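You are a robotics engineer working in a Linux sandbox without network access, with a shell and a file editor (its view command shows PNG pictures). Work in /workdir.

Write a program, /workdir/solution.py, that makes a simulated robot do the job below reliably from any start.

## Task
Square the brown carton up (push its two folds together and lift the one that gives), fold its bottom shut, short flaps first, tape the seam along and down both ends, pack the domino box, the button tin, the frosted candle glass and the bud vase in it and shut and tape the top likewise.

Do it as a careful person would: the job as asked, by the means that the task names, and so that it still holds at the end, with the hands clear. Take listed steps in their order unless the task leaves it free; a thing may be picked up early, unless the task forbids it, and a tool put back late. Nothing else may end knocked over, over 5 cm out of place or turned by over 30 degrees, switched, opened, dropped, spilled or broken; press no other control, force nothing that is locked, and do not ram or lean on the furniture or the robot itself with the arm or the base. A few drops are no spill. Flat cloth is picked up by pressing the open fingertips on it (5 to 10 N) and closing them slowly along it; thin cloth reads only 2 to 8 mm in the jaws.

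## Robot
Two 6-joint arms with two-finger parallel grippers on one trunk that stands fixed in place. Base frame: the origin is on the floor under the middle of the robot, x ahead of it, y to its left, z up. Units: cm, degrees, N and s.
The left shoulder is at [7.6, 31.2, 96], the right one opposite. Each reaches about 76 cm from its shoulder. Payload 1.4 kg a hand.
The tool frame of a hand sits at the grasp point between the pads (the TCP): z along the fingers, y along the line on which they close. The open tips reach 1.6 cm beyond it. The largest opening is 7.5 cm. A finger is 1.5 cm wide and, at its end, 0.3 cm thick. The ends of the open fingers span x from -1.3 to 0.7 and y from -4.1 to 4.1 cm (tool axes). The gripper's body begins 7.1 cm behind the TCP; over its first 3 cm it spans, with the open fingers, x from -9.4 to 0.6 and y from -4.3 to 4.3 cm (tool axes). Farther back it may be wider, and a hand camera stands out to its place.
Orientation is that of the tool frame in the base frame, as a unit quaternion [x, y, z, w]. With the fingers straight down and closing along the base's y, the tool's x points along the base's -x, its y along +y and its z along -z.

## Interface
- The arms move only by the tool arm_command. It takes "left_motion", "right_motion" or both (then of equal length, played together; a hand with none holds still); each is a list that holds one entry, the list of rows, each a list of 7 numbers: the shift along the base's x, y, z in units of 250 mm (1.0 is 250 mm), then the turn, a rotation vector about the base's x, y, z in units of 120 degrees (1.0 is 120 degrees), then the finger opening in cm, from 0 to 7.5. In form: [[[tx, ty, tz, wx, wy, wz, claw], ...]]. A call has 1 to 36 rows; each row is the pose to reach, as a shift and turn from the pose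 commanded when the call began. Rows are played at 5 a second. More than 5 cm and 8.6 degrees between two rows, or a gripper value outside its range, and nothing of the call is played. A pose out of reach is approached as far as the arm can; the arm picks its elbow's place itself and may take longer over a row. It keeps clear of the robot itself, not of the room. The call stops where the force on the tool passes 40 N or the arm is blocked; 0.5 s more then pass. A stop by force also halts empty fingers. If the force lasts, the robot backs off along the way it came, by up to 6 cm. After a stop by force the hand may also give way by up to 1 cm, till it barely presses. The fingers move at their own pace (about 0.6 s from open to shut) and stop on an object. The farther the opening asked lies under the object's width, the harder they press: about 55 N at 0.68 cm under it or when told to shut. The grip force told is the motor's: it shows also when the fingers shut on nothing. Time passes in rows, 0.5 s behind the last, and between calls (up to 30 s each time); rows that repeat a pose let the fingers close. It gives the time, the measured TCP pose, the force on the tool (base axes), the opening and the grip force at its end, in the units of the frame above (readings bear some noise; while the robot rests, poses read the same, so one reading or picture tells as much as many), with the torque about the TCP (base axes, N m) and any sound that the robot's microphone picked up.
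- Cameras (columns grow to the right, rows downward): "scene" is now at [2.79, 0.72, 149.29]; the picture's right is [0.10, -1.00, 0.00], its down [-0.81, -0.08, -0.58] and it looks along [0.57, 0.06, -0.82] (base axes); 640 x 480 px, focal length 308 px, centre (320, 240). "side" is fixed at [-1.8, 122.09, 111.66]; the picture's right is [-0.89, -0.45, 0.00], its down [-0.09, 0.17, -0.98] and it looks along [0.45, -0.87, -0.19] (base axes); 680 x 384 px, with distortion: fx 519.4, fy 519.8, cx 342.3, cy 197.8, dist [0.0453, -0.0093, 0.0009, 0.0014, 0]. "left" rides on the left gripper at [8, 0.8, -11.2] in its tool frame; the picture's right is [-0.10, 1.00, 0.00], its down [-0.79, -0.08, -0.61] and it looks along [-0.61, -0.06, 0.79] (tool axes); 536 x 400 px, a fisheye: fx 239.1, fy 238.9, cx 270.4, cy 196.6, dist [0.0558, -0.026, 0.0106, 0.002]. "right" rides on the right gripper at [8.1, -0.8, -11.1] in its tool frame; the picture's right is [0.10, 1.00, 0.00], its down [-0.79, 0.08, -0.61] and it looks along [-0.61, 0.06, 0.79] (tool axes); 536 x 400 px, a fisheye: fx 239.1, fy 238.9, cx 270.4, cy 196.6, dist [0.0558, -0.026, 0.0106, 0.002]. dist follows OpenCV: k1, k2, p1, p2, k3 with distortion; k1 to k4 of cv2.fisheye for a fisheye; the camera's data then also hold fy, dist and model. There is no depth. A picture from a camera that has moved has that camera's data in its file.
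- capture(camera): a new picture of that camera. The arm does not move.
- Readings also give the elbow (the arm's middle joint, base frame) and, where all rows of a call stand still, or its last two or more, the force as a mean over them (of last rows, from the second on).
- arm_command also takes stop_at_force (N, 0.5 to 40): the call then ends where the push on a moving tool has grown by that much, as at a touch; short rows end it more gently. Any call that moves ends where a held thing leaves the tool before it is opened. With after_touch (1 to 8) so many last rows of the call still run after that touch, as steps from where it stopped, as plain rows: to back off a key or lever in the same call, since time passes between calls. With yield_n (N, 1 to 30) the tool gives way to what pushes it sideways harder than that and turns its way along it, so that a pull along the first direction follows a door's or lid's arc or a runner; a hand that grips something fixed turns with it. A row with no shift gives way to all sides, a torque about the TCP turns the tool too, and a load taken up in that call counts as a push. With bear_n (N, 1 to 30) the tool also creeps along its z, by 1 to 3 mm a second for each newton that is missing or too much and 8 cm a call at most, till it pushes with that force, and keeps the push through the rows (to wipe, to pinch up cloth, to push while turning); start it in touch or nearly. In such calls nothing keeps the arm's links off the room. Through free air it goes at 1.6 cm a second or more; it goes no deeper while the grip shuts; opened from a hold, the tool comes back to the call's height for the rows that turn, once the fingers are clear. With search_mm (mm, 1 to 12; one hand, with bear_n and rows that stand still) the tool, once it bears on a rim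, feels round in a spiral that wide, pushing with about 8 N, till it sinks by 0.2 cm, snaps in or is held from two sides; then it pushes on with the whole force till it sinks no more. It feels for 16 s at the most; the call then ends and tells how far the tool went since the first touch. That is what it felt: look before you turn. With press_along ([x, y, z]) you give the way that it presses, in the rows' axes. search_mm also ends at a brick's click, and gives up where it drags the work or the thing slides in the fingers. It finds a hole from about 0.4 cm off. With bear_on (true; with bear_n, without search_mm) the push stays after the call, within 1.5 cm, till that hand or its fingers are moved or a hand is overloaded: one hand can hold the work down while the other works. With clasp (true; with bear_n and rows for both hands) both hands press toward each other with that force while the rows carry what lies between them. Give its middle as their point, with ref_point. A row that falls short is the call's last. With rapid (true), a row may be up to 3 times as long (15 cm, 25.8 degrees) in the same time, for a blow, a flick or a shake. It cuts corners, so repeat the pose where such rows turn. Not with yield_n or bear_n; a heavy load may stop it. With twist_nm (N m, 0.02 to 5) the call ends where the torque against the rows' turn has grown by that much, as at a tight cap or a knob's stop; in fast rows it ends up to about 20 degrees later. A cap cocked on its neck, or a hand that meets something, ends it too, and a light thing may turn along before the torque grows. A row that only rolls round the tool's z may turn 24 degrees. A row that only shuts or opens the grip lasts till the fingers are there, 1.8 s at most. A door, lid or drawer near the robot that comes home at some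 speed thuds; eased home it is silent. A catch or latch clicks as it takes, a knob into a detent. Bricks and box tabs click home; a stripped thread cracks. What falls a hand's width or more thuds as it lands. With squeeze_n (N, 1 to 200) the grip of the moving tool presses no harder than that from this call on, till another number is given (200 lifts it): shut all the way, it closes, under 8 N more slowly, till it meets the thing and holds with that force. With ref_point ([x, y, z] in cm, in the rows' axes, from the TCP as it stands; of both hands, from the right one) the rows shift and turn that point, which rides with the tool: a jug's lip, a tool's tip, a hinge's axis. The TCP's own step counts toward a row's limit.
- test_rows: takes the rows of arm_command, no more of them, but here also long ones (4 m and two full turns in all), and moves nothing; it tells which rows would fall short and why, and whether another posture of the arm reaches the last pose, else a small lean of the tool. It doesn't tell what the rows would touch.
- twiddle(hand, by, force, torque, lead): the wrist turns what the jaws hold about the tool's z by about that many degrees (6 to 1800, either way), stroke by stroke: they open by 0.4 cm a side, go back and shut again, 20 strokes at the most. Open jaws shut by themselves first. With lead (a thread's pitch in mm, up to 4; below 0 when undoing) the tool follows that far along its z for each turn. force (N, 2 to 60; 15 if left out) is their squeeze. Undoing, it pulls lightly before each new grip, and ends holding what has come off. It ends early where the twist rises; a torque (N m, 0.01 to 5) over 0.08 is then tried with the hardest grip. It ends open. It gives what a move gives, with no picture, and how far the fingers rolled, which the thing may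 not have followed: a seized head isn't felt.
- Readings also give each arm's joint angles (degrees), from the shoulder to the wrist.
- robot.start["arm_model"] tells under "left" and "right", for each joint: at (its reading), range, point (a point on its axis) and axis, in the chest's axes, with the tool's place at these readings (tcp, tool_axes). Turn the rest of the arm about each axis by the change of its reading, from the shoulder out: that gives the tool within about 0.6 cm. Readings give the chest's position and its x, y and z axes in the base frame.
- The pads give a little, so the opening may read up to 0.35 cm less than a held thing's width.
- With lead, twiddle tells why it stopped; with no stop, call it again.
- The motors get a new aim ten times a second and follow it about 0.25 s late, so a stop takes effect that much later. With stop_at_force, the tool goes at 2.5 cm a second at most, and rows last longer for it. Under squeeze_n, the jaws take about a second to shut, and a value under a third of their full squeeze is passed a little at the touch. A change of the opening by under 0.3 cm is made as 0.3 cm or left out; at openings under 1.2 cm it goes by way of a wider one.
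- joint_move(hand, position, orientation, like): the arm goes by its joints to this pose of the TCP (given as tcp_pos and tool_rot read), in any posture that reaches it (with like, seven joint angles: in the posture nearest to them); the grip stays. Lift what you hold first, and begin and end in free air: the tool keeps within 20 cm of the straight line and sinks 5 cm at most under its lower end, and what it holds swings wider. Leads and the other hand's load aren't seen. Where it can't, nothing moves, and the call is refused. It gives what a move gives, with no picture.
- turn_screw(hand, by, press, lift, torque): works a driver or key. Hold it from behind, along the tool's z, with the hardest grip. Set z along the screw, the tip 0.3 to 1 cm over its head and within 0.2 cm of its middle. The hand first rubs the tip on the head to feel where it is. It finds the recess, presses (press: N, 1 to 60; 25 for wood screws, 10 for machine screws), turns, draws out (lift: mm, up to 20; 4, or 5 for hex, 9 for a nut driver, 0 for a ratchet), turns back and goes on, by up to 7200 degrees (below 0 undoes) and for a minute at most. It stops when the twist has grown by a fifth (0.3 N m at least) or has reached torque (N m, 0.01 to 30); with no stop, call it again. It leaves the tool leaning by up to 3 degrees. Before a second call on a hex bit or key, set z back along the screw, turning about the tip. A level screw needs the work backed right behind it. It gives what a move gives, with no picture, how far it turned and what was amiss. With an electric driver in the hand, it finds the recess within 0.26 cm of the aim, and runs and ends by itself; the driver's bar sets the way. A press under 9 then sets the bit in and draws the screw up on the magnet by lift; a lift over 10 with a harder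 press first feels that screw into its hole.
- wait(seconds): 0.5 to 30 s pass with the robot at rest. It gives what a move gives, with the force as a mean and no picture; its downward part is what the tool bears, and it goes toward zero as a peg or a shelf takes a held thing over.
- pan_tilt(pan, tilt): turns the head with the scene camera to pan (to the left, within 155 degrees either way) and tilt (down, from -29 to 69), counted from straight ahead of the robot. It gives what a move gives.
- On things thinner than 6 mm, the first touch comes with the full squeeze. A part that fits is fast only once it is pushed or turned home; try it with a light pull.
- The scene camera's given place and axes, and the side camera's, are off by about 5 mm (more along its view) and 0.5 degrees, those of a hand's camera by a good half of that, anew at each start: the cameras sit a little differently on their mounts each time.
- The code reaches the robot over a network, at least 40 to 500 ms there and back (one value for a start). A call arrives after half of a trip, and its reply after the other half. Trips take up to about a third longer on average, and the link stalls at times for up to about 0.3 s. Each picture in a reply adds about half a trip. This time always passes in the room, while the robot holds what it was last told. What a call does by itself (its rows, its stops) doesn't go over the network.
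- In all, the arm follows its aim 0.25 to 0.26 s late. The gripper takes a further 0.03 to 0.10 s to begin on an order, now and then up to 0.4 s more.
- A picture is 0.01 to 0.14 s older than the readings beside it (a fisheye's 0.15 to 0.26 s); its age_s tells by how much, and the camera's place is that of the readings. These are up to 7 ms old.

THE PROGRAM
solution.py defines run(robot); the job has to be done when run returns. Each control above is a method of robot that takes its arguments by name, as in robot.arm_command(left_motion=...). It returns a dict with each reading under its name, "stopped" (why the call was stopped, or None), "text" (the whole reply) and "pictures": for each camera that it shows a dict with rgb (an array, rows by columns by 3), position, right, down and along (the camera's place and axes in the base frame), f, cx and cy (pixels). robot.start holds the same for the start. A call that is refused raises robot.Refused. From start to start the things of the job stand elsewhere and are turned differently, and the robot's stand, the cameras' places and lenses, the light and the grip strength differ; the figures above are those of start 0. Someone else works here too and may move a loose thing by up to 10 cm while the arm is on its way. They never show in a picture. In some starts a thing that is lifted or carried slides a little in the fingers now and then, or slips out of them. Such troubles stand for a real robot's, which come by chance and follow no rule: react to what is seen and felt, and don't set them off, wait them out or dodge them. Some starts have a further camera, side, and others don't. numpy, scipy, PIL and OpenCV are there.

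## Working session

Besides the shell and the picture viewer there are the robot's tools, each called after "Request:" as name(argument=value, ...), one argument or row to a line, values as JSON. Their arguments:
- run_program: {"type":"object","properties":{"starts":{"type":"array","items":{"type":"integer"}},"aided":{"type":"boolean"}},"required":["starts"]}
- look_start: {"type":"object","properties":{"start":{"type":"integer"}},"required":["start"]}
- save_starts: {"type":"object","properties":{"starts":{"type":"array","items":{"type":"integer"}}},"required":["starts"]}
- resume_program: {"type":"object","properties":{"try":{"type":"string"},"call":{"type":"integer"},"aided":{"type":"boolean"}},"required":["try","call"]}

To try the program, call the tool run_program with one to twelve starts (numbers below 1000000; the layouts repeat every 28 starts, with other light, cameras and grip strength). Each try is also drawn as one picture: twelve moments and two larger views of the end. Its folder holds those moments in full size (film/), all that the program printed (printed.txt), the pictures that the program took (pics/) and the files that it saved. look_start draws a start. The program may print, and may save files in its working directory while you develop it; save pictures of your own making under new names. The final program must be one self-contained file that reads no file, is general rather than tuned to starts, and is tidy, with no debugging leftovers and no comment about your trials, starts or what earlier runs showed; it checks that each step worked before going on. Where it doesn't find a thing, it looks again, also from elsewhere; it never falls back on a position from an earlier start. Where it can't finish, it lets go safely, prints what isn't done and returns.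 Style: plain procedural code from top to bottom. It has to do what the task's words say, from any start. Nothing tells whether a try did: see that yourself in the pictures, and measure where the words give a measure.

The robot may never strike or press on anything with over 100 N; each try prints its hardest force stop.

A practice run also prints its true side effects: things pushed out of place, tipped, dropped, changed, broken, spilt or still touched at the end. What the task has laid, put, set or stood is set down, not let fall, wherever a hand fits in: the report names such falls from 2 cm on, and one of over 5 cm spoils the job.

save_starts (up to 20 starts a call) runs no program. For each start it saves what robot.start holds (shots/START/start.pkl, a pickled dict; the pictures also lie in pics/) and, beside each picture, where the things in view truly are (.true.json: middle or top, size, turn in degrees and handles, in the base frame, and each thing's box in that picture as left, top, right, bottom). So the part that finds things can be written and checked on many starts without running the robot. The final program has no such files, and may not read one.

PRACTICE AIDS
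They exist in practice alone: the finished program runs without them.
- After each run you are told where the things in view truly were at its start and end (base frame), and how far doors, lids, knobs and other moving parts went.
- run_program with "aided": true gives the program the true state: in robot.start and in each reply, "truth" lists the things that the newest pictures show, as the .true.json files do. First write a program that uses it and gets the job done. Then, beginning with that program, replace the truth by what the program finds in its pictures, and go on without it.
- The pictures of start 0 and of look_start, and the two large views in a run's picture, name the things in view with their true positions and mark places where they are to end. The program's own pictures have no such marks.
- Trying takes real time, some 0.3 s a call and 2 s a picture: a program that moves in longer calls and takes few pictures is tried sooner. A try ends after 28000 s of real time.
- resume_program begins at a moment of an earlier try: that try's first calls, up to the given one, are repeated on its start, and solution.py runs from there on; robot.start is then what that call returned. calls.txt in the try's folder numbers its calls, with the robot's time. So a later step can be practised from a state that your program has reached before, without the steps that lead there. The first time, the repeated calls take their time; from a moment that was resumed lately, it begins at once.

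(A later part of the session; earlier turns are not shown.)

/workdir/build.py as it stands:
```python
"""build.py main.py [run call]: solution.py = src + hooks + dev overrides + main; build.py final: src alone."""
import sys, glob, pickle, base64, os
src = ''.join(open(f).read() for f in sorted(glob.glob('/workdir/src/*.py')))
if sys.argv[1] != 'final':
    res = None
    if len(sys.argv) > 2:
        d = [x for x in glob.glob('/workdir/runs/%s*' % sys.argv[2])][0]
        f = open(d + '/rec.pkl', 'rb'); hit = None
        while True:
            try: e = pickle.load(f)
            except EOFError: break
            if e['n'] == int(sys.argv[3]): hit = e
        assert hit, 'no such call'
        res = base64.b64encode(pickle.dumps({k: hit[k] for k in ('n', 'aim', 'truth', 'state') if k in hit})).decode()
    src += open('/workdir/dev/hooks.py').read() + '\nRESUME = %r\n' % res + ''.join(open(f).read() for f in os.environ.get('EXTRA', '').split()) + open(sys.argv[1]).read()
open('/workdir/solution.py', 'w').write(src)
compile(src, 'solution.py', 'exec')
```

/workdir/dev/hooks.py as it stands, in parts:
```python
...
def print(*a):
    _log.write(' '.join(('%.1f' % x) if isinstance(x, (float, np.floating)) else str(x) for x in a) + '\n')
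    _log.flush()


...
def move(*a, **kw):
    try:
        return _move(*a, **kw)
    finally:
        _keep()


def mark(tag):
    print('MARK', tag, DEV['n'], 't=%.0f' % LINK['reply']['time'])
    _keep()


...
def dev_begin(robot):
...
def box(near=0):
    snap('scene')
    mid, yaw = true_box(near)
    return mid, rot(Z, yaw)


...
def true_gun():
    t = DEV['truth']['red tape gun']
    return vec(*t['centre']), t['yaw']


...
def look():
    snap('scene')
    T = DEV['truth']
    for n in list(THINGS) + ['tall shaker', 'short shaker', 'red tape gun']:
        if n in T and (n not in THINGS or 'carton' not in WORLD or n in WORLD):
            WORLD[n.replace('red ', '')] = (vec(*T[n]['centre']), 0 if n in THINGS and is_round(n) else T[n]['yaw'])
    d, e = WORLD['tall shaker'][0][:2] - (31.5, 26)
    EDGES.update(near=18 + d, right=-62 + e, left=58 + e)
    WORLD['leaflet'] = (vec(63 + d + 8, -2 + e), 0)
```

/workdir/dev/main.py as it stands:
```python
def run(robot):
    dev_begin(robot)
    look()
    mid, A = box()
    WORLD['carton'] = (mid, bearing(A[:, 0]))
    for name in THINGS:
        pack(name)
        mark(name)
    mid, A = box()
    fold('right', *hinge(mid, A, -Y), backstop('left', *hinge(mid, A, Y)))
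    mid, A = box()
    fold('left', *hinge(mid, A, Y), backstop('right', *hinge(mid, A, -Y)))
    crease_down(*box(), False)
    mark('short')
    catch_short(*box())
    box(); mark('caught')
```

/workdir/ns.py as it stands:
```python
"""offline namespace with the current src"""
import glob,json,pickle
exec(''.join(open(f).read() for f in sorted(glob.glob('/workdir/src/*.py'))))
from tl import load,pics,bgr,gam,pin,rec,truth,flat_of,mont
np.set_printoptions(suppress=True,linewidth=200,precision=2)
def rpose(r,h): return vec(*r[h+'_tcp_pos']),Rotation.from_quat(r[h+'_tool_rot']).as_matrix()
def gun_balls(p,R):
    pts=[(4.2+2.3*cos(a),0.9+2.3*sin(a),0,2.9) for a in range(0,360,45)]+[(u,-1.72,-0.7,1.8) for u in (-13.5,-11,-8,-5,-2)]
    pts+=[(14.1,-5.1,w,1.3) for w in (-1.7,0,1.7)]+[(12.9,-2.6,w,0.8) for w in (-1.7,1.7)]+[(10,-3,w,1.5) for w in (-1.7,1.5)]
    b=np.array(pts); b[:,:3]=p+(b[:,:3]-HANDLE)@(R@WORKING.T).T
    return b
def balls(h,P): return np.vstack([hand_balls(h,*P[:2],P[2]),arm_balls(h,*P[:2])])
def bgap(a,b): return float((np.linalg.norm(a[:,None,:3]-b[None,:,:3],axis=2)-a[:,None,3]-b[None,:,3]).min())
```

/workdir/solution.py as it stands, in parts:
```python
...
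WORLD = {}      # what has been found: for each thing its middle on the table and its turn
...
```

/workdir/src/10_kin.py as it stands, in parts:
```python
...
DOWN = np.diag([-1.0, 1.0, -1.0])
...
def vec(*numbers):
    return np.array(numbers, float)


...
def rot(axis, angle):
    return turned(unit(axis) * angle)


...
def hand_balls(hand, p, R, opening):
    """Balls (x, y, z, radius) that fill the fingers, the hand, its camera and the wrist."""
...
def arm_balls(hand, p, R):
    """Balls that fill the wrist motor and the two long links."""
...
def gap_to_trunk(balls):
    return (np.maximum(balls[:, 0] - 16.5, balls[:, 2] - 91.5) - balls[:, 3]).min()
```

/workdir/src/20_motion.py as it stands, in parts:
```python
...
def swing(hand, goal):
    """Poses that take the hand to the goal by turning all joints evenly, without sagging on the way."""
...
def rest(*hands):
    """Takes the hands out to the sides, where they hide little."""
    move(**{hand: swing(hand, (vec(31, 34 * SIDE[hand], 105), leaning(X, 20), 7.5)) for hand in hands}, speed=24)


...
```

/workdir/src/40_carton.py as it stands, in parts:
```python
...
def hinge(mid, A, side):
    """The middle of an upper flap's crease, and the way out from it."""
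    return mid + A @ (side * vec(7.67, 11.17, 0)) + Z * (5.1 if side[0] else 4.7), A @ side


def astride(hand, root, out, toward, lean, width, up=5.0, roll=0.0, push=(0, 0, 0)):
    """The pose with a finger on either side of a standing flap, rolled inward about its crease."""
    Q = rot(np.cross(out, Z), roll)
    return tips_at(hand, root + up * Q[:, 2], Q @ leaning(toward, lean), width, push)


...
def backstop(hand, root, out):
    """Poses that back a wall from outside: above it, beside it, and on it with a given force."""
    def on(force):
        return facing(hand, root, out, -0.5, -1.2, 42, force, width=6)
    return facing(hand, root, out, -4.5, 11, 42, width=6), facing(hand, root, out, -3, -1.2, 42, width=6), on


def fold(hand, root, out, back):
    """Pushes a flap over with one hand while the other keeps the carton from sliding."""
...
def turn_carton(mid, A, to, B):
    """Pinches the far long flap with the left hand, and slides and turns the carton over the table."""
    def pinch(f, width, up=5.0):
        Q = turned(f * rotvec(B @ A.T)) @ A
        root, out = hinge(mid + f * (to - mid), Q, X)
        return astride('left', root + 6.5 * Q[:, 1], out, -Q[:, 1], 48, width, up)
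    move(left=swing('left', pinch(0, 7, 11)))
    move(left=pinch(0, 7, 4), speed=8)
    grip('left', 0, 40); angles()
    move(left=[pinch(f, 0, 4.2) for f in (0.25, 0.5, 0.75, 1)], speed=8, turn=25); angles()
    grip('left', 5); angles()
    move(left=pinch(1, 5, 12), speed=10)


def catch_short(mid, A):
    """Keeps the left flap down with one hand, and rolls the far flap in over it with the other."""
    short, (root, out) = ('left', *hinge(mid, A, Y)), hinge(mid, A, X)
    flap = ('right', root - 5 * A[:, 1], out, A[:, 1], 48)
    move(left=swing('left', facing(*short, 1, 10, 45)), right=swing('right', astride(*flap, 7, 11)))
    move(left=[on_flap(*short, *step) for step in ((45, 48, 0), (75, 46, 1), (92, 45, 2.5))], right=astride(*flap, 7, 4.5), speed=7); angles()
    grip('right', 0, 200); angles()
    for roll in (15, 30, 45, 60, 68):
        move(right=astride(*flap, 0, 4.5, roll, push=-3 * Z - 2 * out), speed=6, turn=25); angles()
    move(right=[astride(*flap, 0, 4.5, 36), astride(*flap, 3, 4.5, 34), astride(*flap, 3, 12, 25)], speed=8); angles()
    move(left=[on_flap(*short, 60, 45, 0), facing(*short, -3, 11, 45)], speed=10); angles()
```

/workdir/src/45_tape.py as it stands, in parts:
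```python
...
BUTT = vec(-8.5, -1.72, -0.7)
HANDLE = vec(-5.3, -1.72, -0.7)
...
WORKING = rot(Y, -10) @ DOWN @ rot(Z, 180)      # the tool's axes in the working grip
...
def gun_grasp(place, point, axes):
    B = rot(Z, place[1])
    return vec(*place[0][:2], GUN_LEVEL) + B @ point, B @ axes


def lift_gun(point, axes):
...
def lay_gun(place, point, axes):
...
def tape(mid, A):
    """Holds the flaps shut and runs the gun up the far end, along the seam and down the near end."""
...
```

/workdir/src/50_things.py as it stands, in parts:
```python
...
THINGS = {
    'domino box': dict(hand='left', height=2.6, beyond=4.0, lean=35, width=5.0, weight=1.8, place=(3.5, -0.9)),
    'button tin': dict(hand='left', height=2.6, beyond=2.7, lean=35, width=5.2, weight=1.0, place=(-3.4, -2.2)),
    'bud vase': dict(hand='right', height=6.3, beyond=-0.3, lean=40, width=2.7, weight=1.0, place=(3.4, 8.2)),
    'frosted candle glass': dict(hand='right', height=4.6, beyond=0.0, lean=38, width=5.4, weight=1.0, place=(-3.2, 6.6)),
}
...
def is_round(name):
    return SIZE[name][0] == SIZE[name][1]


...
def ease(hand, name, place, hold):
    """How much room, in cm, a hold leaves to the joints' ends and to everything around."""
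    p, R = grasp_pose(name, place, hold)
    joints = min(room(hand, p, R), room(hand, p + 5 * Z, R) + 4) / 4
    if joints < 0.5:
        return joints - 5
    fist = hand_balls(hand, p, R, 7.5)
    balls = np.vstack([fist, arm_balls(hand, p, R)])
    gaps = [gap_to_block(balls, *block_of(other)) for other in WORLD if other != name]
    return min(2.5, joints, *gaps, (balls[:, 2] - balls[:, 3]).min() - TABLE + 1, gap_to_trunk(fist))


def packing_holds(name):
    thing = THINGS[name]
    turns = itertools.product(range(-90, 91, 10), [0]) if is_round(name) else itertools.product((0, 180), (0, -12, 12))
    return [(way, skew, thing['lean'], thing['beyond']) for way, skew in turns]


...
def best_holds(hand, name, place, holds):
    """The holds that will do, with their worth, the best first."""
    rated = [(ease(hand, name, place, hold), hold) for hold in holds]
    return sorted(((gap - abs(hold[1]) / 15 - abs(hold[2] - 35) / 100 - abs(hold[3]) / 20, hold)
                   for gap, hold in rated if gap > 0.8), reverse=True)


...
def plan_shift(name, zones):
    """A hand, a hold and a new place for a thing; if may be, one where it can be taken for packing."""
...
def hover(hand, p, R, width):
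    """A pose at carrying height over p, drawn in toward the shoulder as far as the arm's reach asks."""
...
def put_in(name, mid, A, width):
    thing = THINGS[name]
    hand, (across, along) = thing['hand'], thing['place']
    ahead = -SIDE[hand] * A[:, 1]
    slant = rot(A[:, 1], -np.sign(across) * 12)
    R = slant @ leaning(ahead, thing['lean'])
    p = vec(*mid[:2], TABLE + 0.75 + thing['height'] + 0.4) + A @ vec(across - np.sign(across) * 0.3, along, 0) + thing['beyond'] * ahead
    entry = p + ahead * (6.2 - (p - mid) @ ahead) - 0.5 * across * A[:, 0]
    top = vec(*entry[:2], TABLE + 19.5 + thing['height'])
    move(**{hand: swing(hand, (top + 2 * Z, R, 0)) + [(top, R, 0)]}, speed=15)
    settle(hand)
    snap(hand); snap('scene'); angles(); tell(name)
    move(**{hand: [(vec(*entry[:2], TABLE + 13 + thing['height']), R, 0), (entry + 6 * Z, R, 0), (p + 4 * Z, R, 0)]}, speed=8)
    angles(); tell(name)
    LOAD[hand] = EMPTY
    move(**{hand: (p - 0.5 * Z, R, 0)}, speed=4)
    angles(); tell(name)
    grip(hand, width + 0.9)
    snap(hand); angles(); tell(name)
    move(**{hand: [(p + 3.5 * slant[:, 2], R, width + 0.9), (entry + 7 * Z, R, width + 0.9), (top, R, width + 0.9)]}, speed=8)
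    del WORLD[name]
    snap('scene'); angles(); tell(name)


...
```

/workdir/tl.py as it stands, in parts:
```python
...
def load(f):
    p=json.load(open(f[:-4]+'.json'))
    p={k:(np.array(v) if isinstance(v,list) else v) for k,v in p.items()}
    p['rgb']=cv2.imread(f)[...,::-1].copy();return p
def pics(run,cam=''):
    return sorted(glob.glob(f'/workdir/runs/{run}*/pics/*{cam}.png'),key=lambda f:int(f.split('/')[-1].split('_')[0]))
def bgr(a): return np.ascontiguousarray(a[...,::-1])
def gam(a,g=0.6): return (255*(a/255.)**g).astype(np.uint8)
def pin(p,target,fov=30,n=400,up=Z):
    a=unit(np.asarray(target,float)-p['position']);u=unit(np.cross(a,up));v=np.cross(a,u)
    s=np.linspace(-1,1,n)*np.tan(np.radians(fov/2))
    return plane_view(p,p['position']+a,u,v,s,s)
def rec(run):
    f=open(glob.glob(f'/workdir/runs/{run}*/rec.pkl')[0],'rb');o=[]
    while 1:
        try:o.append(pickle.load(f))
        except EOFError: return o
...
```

```bash
cd /workdir; python - <<'E'
s=open('src/50_things.py').read()
s=s.replace('''    balls = np.vstack([hand_balls(hand, p, R, 7.5), arm_balls(hand, p, R)])
''','''    fist = hand_balls(hand, p, R, 7.5)
    balls = np.vstack([fist, arm_balls(hand, p, R)])
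''').replace("gap_to_trunk(balls))","gap_to_trunk(fist))")
open('src/50_things.py','w').write(s)
E
cat > /tmp/a.py <<'E'
from ns import *
import time
e=[e for e in rec('092') if e['n']==187][-1]; T=e['truth']
for n in list(THINGS)+['tall shaker','short shaker','red tape gun']: WORLD[n.replace('red ','')]=(vec(*T[n]['centre']),0 if n in THINGS and is_round(n) else T[n]['yaw'])
EDGES.update(near=33,right=-62,left=58); WORLD['leaflet']=(vec(86,-2),0); WORLD['carton']=(vec(42.6,-4),0)
for n in THINGS:
    t=time.time(); print(n,best_holds(THINGS[n]['hand'],n,WORLD[n],packing_holds(n))[:1],plan_shift(n,[]),round(time.time()-t,1))
E
./py /tmp/a.py
```

```text
domino box [] ('left', (180, 0, 52, -3.5), (array([61., 43.]), np.float64(-191.70142966950573))) 0.6
button tin [] ('left', (180, 0, 52, 0), (array([64., 25.]), np.float64(-209.927109947649))) 1.2
bud vase [] ('right', (-15, 0, 52, 0), (array([ 67., -23.]), np.float64(21.546290783294037))) 0.8
frosted candle glass [] ('right', (30, 0, 52, 0), (array([ 64., -20.]), np.float64(-20.21759296819271))) 1.0
```

```bash
cd /workdir; python build.py dev/main.py 092 187
```

```text
(no output)
```

Request:
resume_program(
  try="092_start30",
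  call=187,
  aided=true,
)

```text
start 30: the program crashed; ended at 619 s after 180 calls; force stops 0; side effects: sold carton back top is still touched; sold carton right top is still touched; picture: runs/094_start30/film.png
truly, at the start (base frame, cm): brown carton middle [45.9, 0.6, 74.2], turned -94.0 degrees; domino box middle [76.9, 38.0, 75.7], turned -177.0 degrees; brown carton inside top [41.4, 0.9, 81.8], turned -94.0 degrees; button tin middle [66.2, 24.9, 75.7], turned 152.0 degrees; frosted candle glass middle [71.4, -9.8, 77.2], turned 155.0 degrees; bud vase middle [73.3, -26.9, 77.6], turned -66.0 degrees; brown carton back bottom flap middle [35.9, -13.7, 75.1], turned to 0.0 degrees (shut 90.0, open 0.0); brown carton front bottom flap middle [37.0, 1.2, 74.2], turned to 0.0 degrees (shut 90.0, open 0.0); brown carton left bottom flap middle [37.6, 4.7, 74.8], turned to 0.0 degrees (shut 90.0, open 0.0); short shaker middle [42.5, 40.0, 76.7], turned -101.0 degrees; brown carton back wall middle [44.7, -14.4, 75.1], turned to 178.0 degrees (shut 90.0, open 0.0); brown carton left wall middle [46.1, 4.1, 74.8], turned to 2.0 degrees (shut 90.0, open 0.0); tall shaker middle [46.5, 26.0, 78.7], turned -81.0 degrees; brown carton back top flap middle [53.6, -15.0, 75.1], turned to 0.0 degrees (shut 90.0, open 0.0); brown carton front top flap middle [54.7, -0.1, 74.2], turned to 0.0 degrees (shut 90.0, open 0.0); brown carton left top flap middle [54.6, 3.4, 74.8], turned to 0.0 degrees (shut 90.0, open 0.0)
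truly, at the end (base frame, cm): brown carton middle [33.9, -5.2, 79.2], turned 89.0 degrees; domino box middle [45.5, -6.3, 76.6], turned 87.0 degrees; brown carton inside top [41.7, -5.4, 74.9], turned 89.0 degrees; button tin middle [38.3, -7.2, 76.4], turned 89.0 degrees; frosted candle glass middle [38.1, 1.2, 78.0], turned -168.0 degrees; bud vase middle [46.5, 1.8, 78.6], turned 26.0 degrees; brown carton right top flap middle [41.8, 2.4, 83.3], turned to 101.3 degrees (shut 90.0, open 0.0); brown carton back top flap middle [47.7, -4.9, 88.1], turned to 21.2 degrees (shut 90.0, open 0.0); brown carton right wall middle [41.9, 6.1, 79.4], turned to 87.3 degrees (shut 90.0, open 0.0); brown carton left top flap middle [41.2, -12.6, 85.0], turned to 75.5 degrees (shut 90.0, open 0.0); brown carton right bottom flap middle [42.0, 2.3, 74.7], turned to 89.8 degrees (shut 90.0, open 0.0); brown carton front top flap middle [33.8, -5.2, 88.1], turned to 0.2 degrees (shut 90.0, open 0.0); brown carton back wall middle [49.3, -4.9, 79.5], turned to 92.7 degrees (shut 90.0, open 0.0); brown carton left wall middle [41.4, -16.3, 79.4], turned to 87.3 degrees (shut 90.0, open 0.0); brown carton back bottom flap middle [45.6, -4.8, 74.4], turned to 90.1 degrees (shut 90.0, open 0.0); brown carton front bottom flap middle [37.8, -5.3, 74.2], turned to 90.1 degrees (shut 90.0, open 0.0)
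truly, parts that move: brown carton back bottom flap turns from 90 (shut) to 0 (open) degrees: 0 at the start, 0 to 90.2 on the way, 90.1 at the end; brown carton front bottom flap turns from 90 (shut) to 0 (open) degrees: 0 at the start, 0 to 90.2 on the way, 90.1 at the end; brown carton left bottom flap turns from 90 (shut) to 0 (open) degrees: 0 at the start, 0 to 89.9 on the way, 89.8 at the end; brown carton back wall turns from 90 (shut) to 0 (open) degrees: 178 at the start, 90.5 to 178 on the way, 92.7 at the end; brown carton left wall turns from 90 (shut) to 0 (open) degrees: 2 at the start, 2 to 89.5 on the way, 87.3 at the end; brown carton back top flap turns from 90 (shut) to 0 (open) degrees: 0 at the start, -1.7 to 21.2 on the way, 21.2 at the end; brown carton front top flap turns from 90 (shut) to 0 (open) degrees: 0 at the start, 0 to 0.8 on the way, 0.2 at the end; brown carton left top flap turns from 90 (shut) to 0 (open) degrees: 0 at the start, -0.7 to 138.5 on the way, 75.5 at the end
Traceback (most recent call last):
  File "solution.py", line 1048, in run
    catch_short(*box())
    ~~~~~~~~~~~^^^^^^^^
  File "solution.py", line 526, in catch_short
    move(right=astride(*flap, 0, 4.5, roll, push=-3 * Z - 2 * out), speed=6, turn=25); angles()
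    ~~~~^^^^^^^^^^^^^^^^^^^^^^^^^^^^^^^^^^^^^^^^^^^^^^^^^^^^^^^^^^^^^^^^^^^^^^^^^^^^^
  File "solution.py", line 929, in move
    return _move(*a, **kw)
  File "solution.py", line 264, in move
    raise Trouble('an arm was stopped on its way')
<run_path>.Trouble: an arm was stopped on its way
```

```bash
cd /workdir; ./lg 094 . 175 | sed -E 's/ bot [-0-9 ]* top/ top/; s/np.float64//g' | grep -E "wall|c=|MARK|reach|width|heard|plan|pack|stopped" | cut -c1-110
```

```text
plan domino box ('left', (180, 0, 52, -3.5), (array([61., 43]), (-191.70142966950573)))
width 4.9
 domino box c=[76.9, 37.9, 75.7] y=-177.0 t=0
 domino box c=[60.8, 42.8, 75.7] y=168.0 t=0
pack hold ((1.9056717678838908), (180, 0, 35, 4.0))
width 4.9
 domino box c=[60.8, 42.9, 75.7] y=169.0 t=0
 wall 89.5 top 1 0 -1 1 [42.6 -4 79.2] 0.7
 domino box c=[44.0, -6.2, 94.9] y=92.0 t=12
 wall 89.5 top 1 0 -1 - [42.6 -4 79.2] 0.7
 domino box c=[46.0, -4.8, 80.6] y=92.0 t=12
 wall 89.5 top 1 0 -1 - [42.6 -4 79.2] 0.7
 domino box c=[46.0, -5.2, 76.9] y=91.0 t=12
 wall 89.5 top 1 0 -1 - [42.6 -4 79.2] 0.7
 domino box c=[46.2, -5.2, 76.4] y=90.0 t=0
 wall 89.5 top 1 0 -1 1 [42.6 -4 79.2] 0.7
 domino box c=[46.1, -5.2, 76.4] y=89.0 t=0
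MARK domino box 227 t=404
plan button tin ('left', (180, 0, 52, 0), (array([64., 25]), (-209.927109947649)))
width 5.2
 button tin c=[66.3, 25.0, 75.7] y=153.0 t=0
 button tin c=[63.9, 24.7, 75.7] y=150.0 t=0
pack hold ((1.9706717678838765), (180, 0, 35, 2.7))
width 5.2
 button tin c=[63.9, 24.7, 75.7] y=149.0 t=0
 wall 89.5 top 1 0 -1 1 [42.6 -4 79.2] 0.7
 button tin c=[41.1, -7.9, 94.5] y=90.0 t=12
 wall 89.5 top 1 0 -1 - [42.5 -4 79.2] 0.7
 button tin c=[39.4, -5.9, 80.0] y=90.0 t=12
 wall 89.5 top 1 0 -1 - [42.5 -4 79.2] 0.7
 button tin c=[39.8, -6.2, 76.9] y=90.0 t=11
 wall 89.5 top 1 0 -1 - [42.5 -4 79.2] 1.1
 button tin c=[39.6, -6.2, 76.3] y=91.0 t=4
 wall 89.5 top 1 0 -1 1 [42.5 -4 79.2] 1.1
 button tin c=[39.6, -6.2, 76.3] y=91.0 t=4
MARK button tin 261 t=458
plan bud vase ('right', (-15, 0, 52, 0), (array([67., -23]), (21.546290783294037)))
width 2.8
 bud vase c=[73.3, -26.7, 77.7] y=-66.0 t=3
 bud vase c=[67.0, -23.5, 77.6] y=-45.0 t=0
pack hold (2.435, (20, 0, 40, -0.3))
width 2.8
 bud vase c=[67.3, -23.6, 77.6] y=-43.0 t=1
 wall 89.5 top 1 0 -1 1 [42.5 -4 79.2] 1.1
 bud vase c=[44.5, 1.9, 96.4] y=29.0 t=12
 wall 89.5 top 1 0 -1 1 [42.5 -4 79.2] 1.1
 bud vase c=[46.6, 3.2, 82.4] y=29.0 t=12
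 wall 89.5 top 1 0 - -1 [42.5 -4 79.2] 1.1
 bud vase c=[46.2, 3.0, 78.6] y=28.0 t=12
 wall 89.5 top 1 0 - -1 [42.5 -4 79.2] 1.1
 bud vase c=[46.5, 2.9, 78.6] y=27.0 t=8
 wall 89.5 top 1 0 -1 -1 [42.5 -4 79.2] 1.1
 bud vase c=[47.0, 2.9, 78.4] y=27.0 t=0
MARK bud vase 299 t=514
plan frosted candle glass ('right', (30, 0, 52, 0), (array([67., -20]), (-20.69005982501396)))
width 5.1
 frosted candle glass c=[71.7, -10.1, 77.2] y=156.0 t=0
 frosted candle glass c=[66.9, -20.2, 77.2] y=135.0 t=0
pack hold (2.47, (20, 0, 38, 0.0))
width 5.1
 frosted candle glass c=[66.9, -20.3, 77.2] y=135.0 t=0
 wall 89.5 top 1 0 -1 -1 [42.5 -4 79.2] 1.1
 frosted candle glass c=[41.3, 2.3, 97.5] y=-154.0 t=12
 wall 89.5 top 1 0 - -1 [42.5 -4 79.2] 1.1
 frosted candle glass c=[39.9, 1.8, 83.0] y=-154.0 t=13
 wall 89.5 top 1 0 - -1 [42.5 -4 79.2] 1.1
 frosted candle glass c=[39.6, 1.7, 78.4] y=-155.0 t=14
 wall 89.5 top 1 0 - -1 [42.5 -4 79.2] 1.1
 frosted candle glass c=[39.4, 1.6, 78.2] y=-155.0 t=9
 wall 89.5 top 1 0 -1 -1 [42.5 -4 79.2] 1.1
 frosted candle glass c=[38.6, 2.2, 77.9] y=-167.0 t=0
MARK frosted candle glass 335 t=570
 wall 89.5 top 1 0 0 4 [42.5 -4 79.2] 1.1
 wall 89.5 top 1 0 13 3 [42.6 -4.3 79.2] 1.5
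 wall 89.5 top 1 0 26 3 [42.6 -4.3 79.2] 1.5
 wall 89.5 top 1 0 35 3 [42.6 -4.3 79.2] 1.5
 wall 89.5 top 1 0 61 3 [42.6 -4.3 79.2] 1.9
 wall 89.5 top 1 0 83 3 [42.6 -4.3 79.2] 1.9
 wall 89.5 top 1 0 121 3 [42.6 -4.3 79.2] 1.9
 wall 89.5 top 1 0 62 1 [42.6 -4.3 79.2] 1.9
 wall 89.5 top 1 0 62 2 [42.6 -4.3 79.2] 1.9
 wall 89.5 top 1 0 62 16 [42.6 -4.3 79.2] 1.9
 wall 89.5 top 1 0 62 32 [42.6 -4.3 79.2] 1.9
 wall 89.5 top 1 0 62 41 [42.6 -4.3 79.2] 1.9
 wall 89.5 top 1 0 62 58 [42.6 -4.3 79.2] 1.9
 wall 89.5 top 1 0 62 75 [42.6 -4.3 79.2] 1.9
 wall 89.5 top 1 0 62 107 [42.6 -4.3 79.2] 1.9
 wall 89.5 top 1 0 62 55 [42.6 -4.3 79.2] 1.9
 wall 89.5 top 1 0 138 102 [42.6 -4.3 79.2] 1.9
 wall 89.5 top 1 0 74 57 [42.6 -4.3 79.2] 1.9
MARK short 361 t=610
 wall 89.5 top 1 0 74 95 [42.6 -4.3 79.2] 1.9
 wall 89.5 top 1 -2 74 97 [42.6 -4.3 79.2] 1.9
 wall 89.5 top 1 11 74 97 [42 -4.7 79.2] 0.7
#367 t=619 | R [47.2 -10.8 89.5] e[1.9 0 3 ] F[4 6 -8] g0.31 stopped in row 3 (right hand): the arm was blocke
```

```bash
cd /workdir
cat > /tmp/a.py <<'E'
from ns import *
e=rec('094')[-1]; print(e['r']['stopped'])
fs=pics('094','scene')
fl=sorted(glob.glob('runs/094*/film/*'))
im=cv2.imread(glob.glob('runs/094*/film.png')[0]); print(im.shape)
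ims=[bgr(gam(pin(load(f),(42.5,-4,82),26,400),0.75)) for f in (fs[-4],fs[-1])]
h=im.shape[0]; big=im[int(h*0.55):]
ims.append(cv2.resize(big,None,fx=400/big.shape[0],fy=400/big.shape[0]))
cv2.imwrite('v/a.png',np.hstack(ims))
E
./py /tmp/a.py
```

```text
stopped in row 3 (right hand): the arm was blocked; the commanded pose is now the measured one
(1000, 1280, 3)
```

View /workdir/v/a.png

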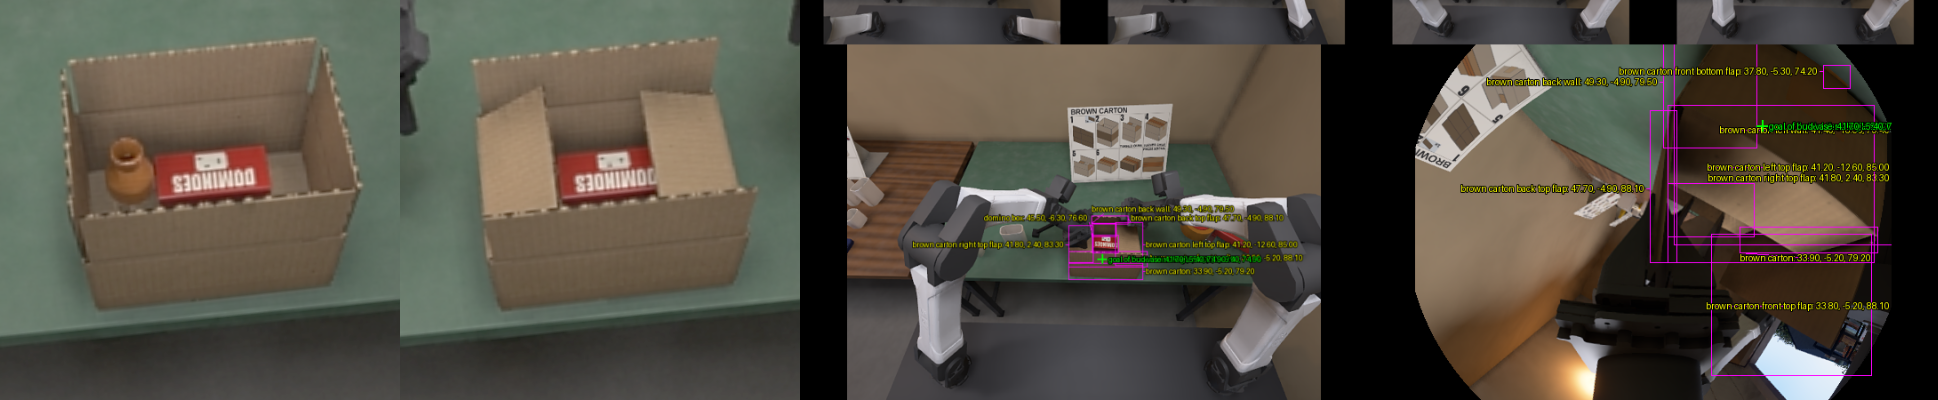

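```bash
cd /workdir; python - <<'E'
s=open('src/50_things.py').read()
s=s.replace("beyond=4.0, lean=35, width=5.0, weight=1.8, place=(3.5, -0.9)","beyond=4.3, lean=25, width=5.0, weight=1.8, place=(3.5, 0.5)")
s=s.replace("beyond=2.7, lean=35, width=5.2, weight=1.0, place=(-3.4, -2.2)","beyond=3.0, lean=25, width=5.2, weight=1.0, place=(-3.4, -0.8)")
s=s.replace("beyond=-0.3, lean=40, width=2.7, weight=1.0, place=(3.4, 8.2)","beyond=0.0, lean=48, width=2.7, weight=1.0, place=(3.0, 9.1)")
s=s.replace("beyond=0.0, lean=38, width=5.4, weight=1.0, place=(-3.2, 6.6)","beyond=0.0, lean=45, width=5.4, weight=1.0, place=(-3.0, 7.6)")
s=s.replace("vec(across - np.sign(across) * 0.3, along, 0)","vec(across - np.sign(across) * 0.3, along, 0)")
open('src/50_things.py','w').write(s)
E
python build.py dev/main.py 092 187
```

```text
(no output)
```

Request:
resume_program(
  try="092_start30",
  call=187,
  aided=true,
)

```text
start 30: the program crashed; ended at 628 s after 188 calls; force stops 0; side effects: sold carton back top is still touched; sold carton right top is still touched; sold carton front top is still touched; picture: runs/095_start30/film.png
truly, at the start (base frame, cm): brown carton middle [45.9, 0.6, 74.2], turned -94.0 degrees; domino box middle [76.9, 38.0, 75.7], turned -177.0 degrees; brown carton inside top [41.4, 0.9, 81.8], turned -94.0 degrees; button tin middle [66.2, 24.9, 75.7], turned 152.0 degrees; frosted candle glass middle [71.4, -9.8, 77.2], turned 155.0 degrees; bud vase middle [73.3, -26.9, 77.6], turned -66.0 degrees; brown carton back bottom flap middle [35.9, -13.7, 75.1], turned to 0.0 degrees (shut 90.0, open 0.0); brown carton front bottom flap middle [37.0, 1.2, 74.2], turned to 0.0 degrees (shut 90.0, open 0.0); brown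 carton left bottom flap middle [37.6, 4.7, 74.8], turned to 0.0 degrees (shut 90.0, open 0.0); short shaker middle [42.5, 40.0, 76.7], turned -101.0 degrees; brown carton back wall middle [44.7, -14.4, 75.1], turned to 178.0 degrees (shut 90.0, open 0.0); brown carton left wall middle [46.1, 4.1, 74.8], turned to 2.0 degrees (shut 90.0, open 0.0); tall shaker middle [46.5, 26.0, 78.7], turned -81.0 degrees; brown carton back top flap middle [53.6, -15.0, 75.1], turned to 0.0 degrees (shut 90.0, open 0.0); brown carton front top flap middle [54.7, -0.1, 74.2], turned to 0.0 degrees (shut 90.0, open 0.0); brown carton left top flap middle [54.6, 3.4, 74.8], turned to 0.0 degrees (shut 90.0, open 0.0)
truly, at the end (base frame, cm): brown carton middle [35.8, -5.5, 79.2], turned 87.0 degrees; domino box middle [47.4, -5.3, 76.4], turned 89.0 degrees; brown carton inside top [43.4, -5.9, 74.8], turned 87.0 degrees; button tin middle [40.4, -6.2, 76.3], turned 88.0 degrees; frosted candle glass middle [40.3, 1.2, 77.9], turned -160.0 degrees; bud vase middle [48.4, 2.6, 78.3], turned 33.0 degrees; brown carton left top flap middle [43.1, -13.2, 84.1], turned to 87.8 degrees (shut 90.0, open 0.0); brown carton right top flap middle [43.8, 1.8, 82.6], turned to 110.6 degrees (shut 90.0, open 0.0); brown carton back top flap middle [47.7, -6.0, 86.0], turned to 64.4 degrees (shut 90.0, open 0.0); brown carton right wall middle [44.0, 5.4, 79.2], turned to 89.5 degrees (shut 90.0, open 0.0); brown carton left wall middle [42.9, -17.0, 79.2], turned to 89.5 degrees (shut 90.0, open 0.0); brown carton front top flap middle [33.7, -5.4, 87.5], turned to -32.9 degrees (shut 90.0, open 0.0); brown carton right bottom flap middle [43.8, 1.5, 74.5], turned to 89.8 degrees (shut 90.0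, open 0.0); brown carton back wall middle [51.1, -6.1, 79.2], turned to 90.5 degrees (shut 90.0, open 0.0); brown carton front bottom flap middle [39.6, -5.7, 74.2], turned to 90.1 degrees (shut 90.0, open 0.0); brown carton left bottom flap middle [43.1, -13.2, 74.5], turned to 89.8 degrees (shut 90.0, open 0.0)
truly, parts that move: brown carton back bottom flap turns from 90 (shut) to 0 (open) degrees: 0 at the start, 0 to 90.2 on the way, 90.1 at the end; brown carton front bottom flap turns from 90 (shut) to 0 (open) degrees: 0 at the start, 0 to 90.2 on the way, 90.1 at the end; brown carton left bottom flap turns from 90 (shut) to 0 (open) degrees: 0 at the start, 0 to 89.9 on the way, 89.8 at the end; brown carton back wall turns from 90 (shut) to 0 (open) degrees: 178 at the start, 90.5 to 178 on the way, 90.5 at the end; brown carton left wall turns from 90 (shut) to 0 (open) degrees: 2 at the start, 2 to 89.5 on the way, 89.5 at the end; brown carton back top flap turns from 90 (shut) to 0 (open) degrees: 0 at the start, -0.6 to 64.4 on the way, 64.4 at the end; brown carton front top flap turns from 90 (shut) to 0 (open) degrees: 0 at the start, -32.9 to 0.8 on the way, -32.9 at the end; brown carton left top flap turns from 90 (shut) to 0 (open) degrees: 0 at the start, -1.3 to 163.8 on the way, 87.8 at the end
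Traceback (most recent call last):
  File "solution.py", line 1048, in run
    catch_short(*box())
    ~~~~~~~~~~~^^^^^^^^
  File "solution.py", line 526, in catch_short
    move(right=astride(*flap, 0, 4.5, roll, push=-3 * Z - 2 * out), speed=6, turn=25); angles()
    ~~~~^^^^^^^^^^^^^^^^^^^^^^^^^^^^^^^^^^^^^^^^^^^^^^^^^^^^^^^^^^^^^^^^^^^^^^^^^^^^^
  File "solution.py", line 929, in move
    return _move(*a, **kw)
  File "solution.py", line 264, in move
    raise Trouble('an arm was stopped on its way')
<run_path>.Trouble: an arm was stopped on its way
```

```bash
cd /workdir; ./lg 095 . 175 | sed -E 's/ bot [-0-9 ]* top/ top/; s/np.float64//g' | grep -E "wall|c=|MARK|reach|heard|plan|pack|stopped" | cut -c1-110 | awk '/MARK frosted/{f=1} f{print;next} /MARK/{print a; print b; print} /plan|pack/{print} {a=b;b=$0}'
```

```text
plan domino box ('left', (180, 0, 52, -3.5), (array([58., 43]), (-190.96375653207352)))
pack hold ((1.7377525721560663), (180, 0, 25, 4.3))
 wall 89.5 top 1 0 -1 1 [42.5 -4.7 79.2] 2.2
 domino box c=[45.7, -3.7, 76.4] y=91.0 t=0
MARK domino box 226 t=404
plan button tin ('left', (180, 0, 52, 0), (array([61., 28]), (-207.0825652797309)))
pack hold ((1.8027525721560664), (180, 0, 25, 3.0))
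 wall 89.5 top 1 0 -1 1 [42.5 -5.2 79.2] 1.5
 button tin c=[39.5, -5.9, 76.3] y=92.0 t=3
MARK button tin 264 t=462
plan bud vase ('right', (-15, 0, 52, 0), (array([67., -23]), (21.546290783294037)))
pack hold (2.37, (10, 0, 48, 0.0))
 wall 89.5 top 1 0 -1 -1 [42.5 -5.2 79.2] 1.5
 bud vase c=[46.9, 3.5, 78.4] y=37.0 t=0
MARK bud vase 302 t=519
plan frosted candle glass ('right', (30, 0, 52, 0), (array([67., -20]), (-20.69005982501396)))
pack hold (2.4, (20, 0, 45, 0.0))
MARK frosted candle glass 340 t=576
 wall 89.5 top 1 0 -1 5 [42.5 -5.2 79.2] 1.5
 wall 89.5 top 1 0 11 5 [42.5 -5.3 79.2] 1.5
 wall 89.5 top 1 0 23 5 [42.5 -5.3 79.2] 1.5
 wall 89.5 top 1 0 33 5 [42.5 -5.3 79.2] 1.5
 wall 89.5 top 1 0 58 5 [42.5 -5.3 79.2] 1.5
 wall 89.5 top 1 0 76 5 [42.5 -5.3 79.2] 1.5
 wall 89.5 top 1 0 114 5 [42.5 -5.3 79.2] 1.5
 wall 89.5 top 1 0 57 1 [42.5 -5.3 79.2] 1.5
 wall 89.5 top 1 0 57 2 [42.5 -5.3 79.2] 1.5
 wall 89.5 top 1 0 57 15 [42.6 -5.3 79.2] 1.5
 wall 89.5 top 1 0 57 30 [42.6 -5.3 79.2] 1.5
 wall 89.5 top 1 0 57 39 [42.6 -5.3 79.2] 1.5
 wall 89.5 top 1 0 57 54 [42.6 -5.3 79.2] 1.5
 wall 89.5 top 1 0 57 74 [42.6 -5.3 79.2] 1.5
 wall 89.5 top 1 0 57 111 [42.6 -5.3 79.2] 1.5
 wall 89.5 top 1 0 57 57 [42.6 -5.3 79.2] 1.5
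 wall 89.5 top 1 0 164 108 [42.6 -5.3 79.2] 1.5
 wall 89.5 top 1 0 86 60 [42.6 -5.3 79.2] 1.5
MARK short 366 t=616
 wall 89.5 top 1 0 86 103 [42.6 -5.3 79.2] 1.5
 wall 89.5 top 1 -1 86 103 [42.6 -5.3 79.2] 1.9
 wall 89.5 top 1 14 86 103 [42.6 -5.3 79.2] 1.9
 wall 89.5 top 1 28 86 106 [42.4 -5.6 79.2] 0.7
 wall 89.5 top 1 42 86 111 [42.6 -5.7 79.2] -0.7
 wall 89.5 top -15 57 87 111 [43.2 -5.7 79.2] -1.5
#375 t=628 | R [45.8 -11.9 87 ] e[2.3 -0.5 3.7] F[-1 2 -3] g0.31 stopped in row 2 (right hand): the arm was bl
```

```bash
cd /workdir; python - <<'E'
s=open('src/40_carton.py').read()
s=s.replace("flap = ('right', root - 5 * A[:, 1], out, A[:, 1], 48)","flap = ('right', root - 7.5 * A[:, 1], out, A[:, 1], 62)")
s=s.replace("for roll in (15, 30, 45, 60, 68):","for roll in (20, 40, 55, 64):")
s=s.replace("(92, 45, 2.5))]","(88, 45, 2))]")
s=s.replace('''    """Pinches the far long flap with the left hand''','''    """Pinches the near long flap with the left hand''')
s=s.replace("root, out = hinge(mid + f * (to - mid), Q, X)\n        return astride('left', root + 6.5 * Q[:, 1], out, -Q[:, 1], 48, width, up)","root, out = hinge(mid + f * (to - mid), Q, -X)\n        return astride('left', root + 4 * Q[:, 1], out, -Q[:, 1], 42, width, up)")
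open('src/40_carton.py','w').write(s)
E
cat > dev/main.py <<'E'
def run(robot):
    dev_begin(robot)
    catch_short(*box())
    rest('right')
    mid, A = box(); mark('caught')
    turn_carton(mid, A, vec(44, 2, mid[2]), rot(Z, 78))
    mark('turned')
    mid, A = box(78)
    fold('left', *hinge(mid, A, X), backstop('right', *hinge(mid, A, -X)))
    mid, A = box(78)
    fold('right', *hinge(mid, A, -X), backstop('left', *hinge(mid, A, X)))
    rest('left', 'right')
    look(); mark('long 2')
    lift_gun(HANDLE, WORKING)
    mark('gun')
    tape(*box(78))
    mark('taped')
    move(right=swing('right', hover('right', *gun_grasp(WORLD['tape gun'], HANDLE, WORKING), 0)), speed=15, turn=35)
    lay_gun(WORLD['tape gun'], HANDLE, WORKING)
    look()
    lift_gun(BUTT, DOWN)
    lay_gun((vec(54.9, -40.8), 6), BUTT, DOWN)
    rest('left', 'right')
    box(); mark('done')
E
python build.py dev/main.py 095 366
```

```text
(no output)
```

Request:
resume_program(
  try="095_start30",
  call=366,
  aided=true,
)

```text
start 30: the program ran to its end; ended at 824 s after 118 calls; force stops 0; side effects: none; picture: runs/096_start30/film.png
truly, at the start (base frame, cm): brown carton middle [45.9, 0.6, 74.2], turned -94.0 degrees; domino box middle [76.9, 38.0, 75.7], turned -177.0 degrees; brown carton inside top [41.4, 0.9, 81.8], turned -94.0 degrees; button tin middle [66.2, 24.9, 75.7], turned 152.0 degrees; frosted candle glass middle [71.4, -9.8, 77.2], turned 155.0 degrees; bud vase middle [73.3, -26.9, 77.6], turned -66.0 degrees; brown carton back bottom flap middle [35.9, -13.7, 75.1], turned to 0.0 degrees (shut 90.0, open 0.0); brown carton front bottom flap middle [37.0, 1.2, 74.2], turned to 0.0 degrees (shut 90.0, open 0.0); brown carton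 left bottom flap middle [37.6, 4.7, 74.8], turned to 0.0 degrees (shut 90.0, open 0.0); short shaker middle [42.5, 40.0, 76.7], turned -101.0 degrees; brown carton back wall middle [44.7, -14.4, 75.1], turned to 178.0 degrees (shut 90.0, open 0.0); brown carton left wall middle [46.1, 4.1, 74.8], turned to 2.0 degrees (shut 90.0, open 0.0); tall shaker middle [46.5, 26.0, 78.7], turned -81.0 degrees; brown carton back top flap middle [53.6, -15.0, 75.1], turned to 0.0 degrees (shut 90.0, open 0.0); brown carton front top flap middle [54.7, -0.1, 74.2], turned to 0.0 degrees (shut 90.0, open 0.0); brown carton left top flap middle [54.6, 3.4, 74.8], turned to 0.0 degrees (shut 90.0, open 0.0)
truly, at the end (base frame, cm): brown carton middle [42.1, -5.3, 79.2], turned 167.0 degrees; domino box middle [43.9, 6.2, 76.4], turned 169.0 degrees; brown carton inside top [43.8, 2.2, 74.8], turned 167.0 degrees; button tin middle [43.6, -0.9, 76.3], turned 168.0 degrees; frosted candle glass middle [36.2, 0.4, 77.9], turned -80.0 degrees; bud vase middle [36.3, 8.7, 78.3], turned 112.0 degrees; short shaker middle [42.5, 40.0, 76.7], turned -101.0 degrees; tall shaker middle [46.5, 26.0, 78.7], turned -81.0 degrees; brown carton right top flap middle [36.5, 3.9, 83.9], turned to 90.0 degrees (shut 90.0, open 0.0); brown carton back top flap middle [44.5, 6.0, 84.3], turned to 90.3 degrees (shut 90.0, open 0.0); brown carton back wall middle [45.4, 9.7, 79.2], turned to 90.5 degrees (shut 90.0, open 0.0); red tape gun middle [55.0, -40.6, 76.9], turned 6.0 degrees; brown carton right wall middle [32.8, 4.7, 79.2], turned to 89.5 degrees (shut 90.0, open 0.0); brown carton front top flap middle [42.9, -1.6, 84.3], turned to 90.3 degrees (shut 90.0, open 0.0); brown carton right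 bottom flap middle [36.5, 3.9, 74.5], turned to 89.7 degrees (shut 90.0, open 0.0); brown carton back bottom flap middle [44.5, 6.0, 74.2], turned to 90.0 degrees (shut 90.0, open 0.0)
truly, parts that move: brown carton back bottom flap turns from 90 (shut) to 0 (open) degrees: 0 at the start, 0 to 90.2 on the way, 90 at the end; brown carton front bottom flap turns from 90 (shut) to 0 (open) degrees: 0 at the start, 0 to 90.2 on the way, 90 at the end; brown carton left bottom flap turns from 90 (shut) to 0 (open) degrees: 0 at the start, 0 to 89.9 on the way, 89.7 at the end; brown carton back wall turns from 90 (shut) to 0 (open) degrees: 178 at the start, 90.5 to 178 on the way, 90.5 at the end; brown carton left wall turns from 90 (shut) to 0 (open) degrees: 2 at the start, 2 to 89.5 on the way, 89.5 at the end; brown carton back top flap turns from 90 (shut) to 0 (open) degrees: 0 at the start, -0.3 to 90.3 on the way, 90.3 at the end; brown carton front top flap turns from 90 (shut) to 0 (open) degrees: 0 at the start, -7.8 to 90.3 on the way, 90.3 at the end; brown carton left top flap turns from 90 (shut) to 0 (open) degrees: 0 at the start, -1.3 to 163.8 on the way, 90 at the end
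```

```bash
cd /workdir; ./lg 096 . 220 | sed -E 's/ bot [-0-9 ]* top/ top/; s/np.float64//g' | grep -E "wall|c=|MARK|reach|ROLL|stopped" | cut -c1-200
```

```text
 wall 89.5 top 1 0 86 97 [42.6 -5.3 79.2] 1.5
 wall 89.5 top 1 0 86 97 [42.8 -5.4 79.2] 2.2
 wall 89.5 top 1 18 86 97 [42.4 -5.4 79.2] 1.1
 wall 89.5 top 1 37 86 107 [42.5 -5.5 79.2] 0.0
 wall 89.5 top -1 53 87 109 [43.1 -5.4 79.2] -1.5
 wall 89.5 top -8 61 88 111 [43.2 -5.3 79.2] -1.9
 wall 89.5 top -1 29 86 104 [43.7 -5.1 79.2] -0.7
 wall 89.5 top -1 28 86 85 [43.7 -5.1 79.2] -0.7
MARK caught 378 t=637
 wall 89.5 top -1 28 86 85 [43.7 -5.2 79.2] -1.1
 wall 89.5 top -2 28 86 85 [43.5 2 79.3] 75.2
 wall 89.5 top -1 28 86 85 [43.5 2.1 79.2] 76.1
MARK turned 384 t=649
 wall 89.5 top 3 28 86 85 [43.5 2.1 79.2] 76.1
 wall 89.5 top 3 28 86 85 [43.6 2.4 79.2] 77.1
 wall 89.5 top 3 40 86 86 [43.6 2.4 79.2] 77.2
 wall 89.5 top 3 45 86 87 [43.6 2.4 79.2] 76.9
 wall 89.5 top 3 64 88 88 [43.6 2.4 79.2] 76.9
 wall 89.5 top 3 88 90 90 [43.6 2.4 79.2] 77.2
 wall 89.5 top 2 90 90 90 [43.6 2.4 79.2] 77.2
 wall 89.5 top 2 46 86 87 [43.6 2.4 79.2] 77.2
 wall 89.5 top 2 46 86 87 [43.6 2.2 79.2] 76.8
 wall 89.5 top 10 46 86 87 [43.6 2.2 79.2] 76.8
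 wall 89.5 top 20 46 86 87 [43.8 2.2 79.2] 77.6
 wall 89.5 top 26 46 86 87 [43.8 2.2 79.2] 77.6
 wall 89.5 top 46 46 87 87 [43.8 2.2 79.2] 77.6
 wall 89.5 top 64 46 88 88 [43.8 2.2 79.2] 77.6
 wall 89.5 top 90 46 90 90 [43.8 2.2 79.2] 77.6
 wall 89.5 top 46 46 87 87 [43.8 2.2 79.2] 77.6
MARK long 2 408 t=687
 red tape gun c=[52.4, -44.1, 76.9] y=50.0 t=0
 red tape gun c=[52.4, -44.1, 80.7] y=50.0 t=0
MARK gun 415 t=699
 wall 89.5 top 90 90 90 90 [43.7 2.2 79.2] 77.2
ROLL [-10.5 8.5 80 0 0 ] -> [0.3 -10.6 9.1] trim [-0.1 0 0 ] 
ROLL [-10.5 8 80 0 0 ] -> [0.3 -10.9 9 ] trim [-0.3 0 0 ] 
MARK aim 425 t=719
ROLL [-15 7 82 0 0] -> [0 -15.8 8.5] trim [-0.3 0 0 ] 
ROLL [-14.5 0 84 0 0 ] -> [0 -15.2 1.8] trim [-0.3 0 0 ] 
ROLL [-14 -0.5 84 0 0 ] -> [-0.1 -14.4 0.5] trim [-0.2 0 -0.6] 
ROLL [-12.6 -0.5 84 7 0 ] -> [-0.3 -11.3 -0.8] trim [-0.1 0 -0.6] ['rip']
ROLL [-12.6 0.5 84 7 0 ] -> [-0.4 -11.2 -0.4] trim [0.1 0 -0.6] ['rip']
ROLL [-12.6 1.5 84 7 0 ] -> [-0.3 -11.2 0.2] trim [0.2 0 -0.6] 
ROLL [-12.6 2.5 84 7 0 ] -> [-0.1 -11.1 1.4] trim [0.2 0 -0.6] ['snap, rip']
ROLL [-12.6 3.5 84 7 0 ] -> [-0.1 -11.1 2.3] trim [0.3 0 -0.6] ['rip']
ROLL [-12.6 3.5 83 1.5 0 ] -> [0.2 -12.1 3.5] trim [0.2 0 -0.6] 
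ROLL [-12.6 4.3 83 1.5 0 ] -> [0.2 -12.1 4 ] trim [0.1 0 -0.6] 
ROLL [-12.6 5.1 83 1.5 0 ] -> [0 -12 4.4] trim [0.1 0 -0.6] 
ROLL [-12.6 5.9 83 1.5 0 ] -> [0 -12 5.2] trim [0.1 0 -0.6] 
ROLL [-12.6 6.7 83 1.5 0 ] -> [-0.1 -11.9 6 ] trim [0.1 0 -0.6] 
ROLL [-9.6 6.9 80 0 0.5] -> [0.7 -9.5 7.2] trim [-0.1 -0.1 -0.6] ['rip']
ROLL [-9.4 6.7 77 0 4 ] -> [0 -9.3 7 ] trim [-0.2 -0.2 -0.6] 
ROLL [-9.2 6.7 75 0 8 ] -> [-0.1 -9 6.8] trim [-0.1 -0.3 -0.6] 
ROLL [-6 6.7 73 0 9 ] -> [-0.1 -6.7 6.8] trim [-0.1 0.1 -0.6] ['rip']
ROLL [-3 6.7 72 0 9 ] -> [-0.1 -3.4 6.8] trim [0 0.4 -0.6] ['rip']
MARK half 445 t=742
 wall 89.5 top 90 90 90 90 [43.7 2.2 79.2] 77.2
 wall 89.5 top 90 90 90 90 [43.7 2.2 79.2] 77.2
ROLL [3 6.7 55 0 9 ] -> [-0.1 3 6.7] trim [0 0.3 -0.6] ['rip, rip']
ROLL [7 6.7 46 0 9 ] -> [-0.3 7.1 6.6] trim [0.1 0.3 -0.6] ['rip']
ROLL [10.4 6.7 41 0 9 ] -> [-0.3 10 6.4] trim [0.2 0.5 -0.6] ['rip']
ROLL [12.8 6.7 40 0 2 ] -> [-0.1 13.8 5.5] trim [0.3 -0.1 -0.6] ['rip']
ROLL [12.8 3.8 38 0 0 ] -> [0.5 13.4 2.8] trim [0.1 -0.1 0 ] 
ROLL [12.6 3.6 38 -7 0 ] -> [1 12.8 4.7] trim [-0.3 -0.1 -0.7] ['rip']
ROLL [12.6 1.5 41 -7 0 ] -> [0.6 12.7 2 ] trim [-0.6 -0.1 -1 ] ['rip']
ROLL [12.6 0.2 41 -7 0 ] -> [0.1 12.7 -0.1] trim [-0.6 -0.1 -0.8] ['snap, rip']
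ROLL [12.6 0.3 46 -6 0 ] -> [0.2 12.5 1 ] trim [-0.7 -0.1 -0.8] 
ROLL [12.6 0.3 51 -6 0 ] -> [0.3 12.5 1.1] trim [-0.8 -0.1 -0.8] ['snap']
ROLL [16 2 50 0 0] -> [0.8 15.8 3.5] trim [-0.3 0 0 ] 
 wall 89.5 top 90 90 90 90 [43.8 2.2 79.2] 77.6
MARK taped 462 t=778
 red tape gun c=[52.7, -43.8, 77.7] y=50.0 t=1
 red tape gun c=[52.4, -44.0, 76.9] y=50.0 t=0
 red tape gun c=[52.2, -43.8, 76.9] y=50.0 t=0
 red tape gun c=[52.7, -43.9, 80.9] y=50.0 t=1
 red tape gun c=[55.0, -40.7, 77.6] y=6.0 t=1
 red tape gun c=[55.0, -40.6, 76.9] y=6.0 t=0
MARK done 484 t=824
```

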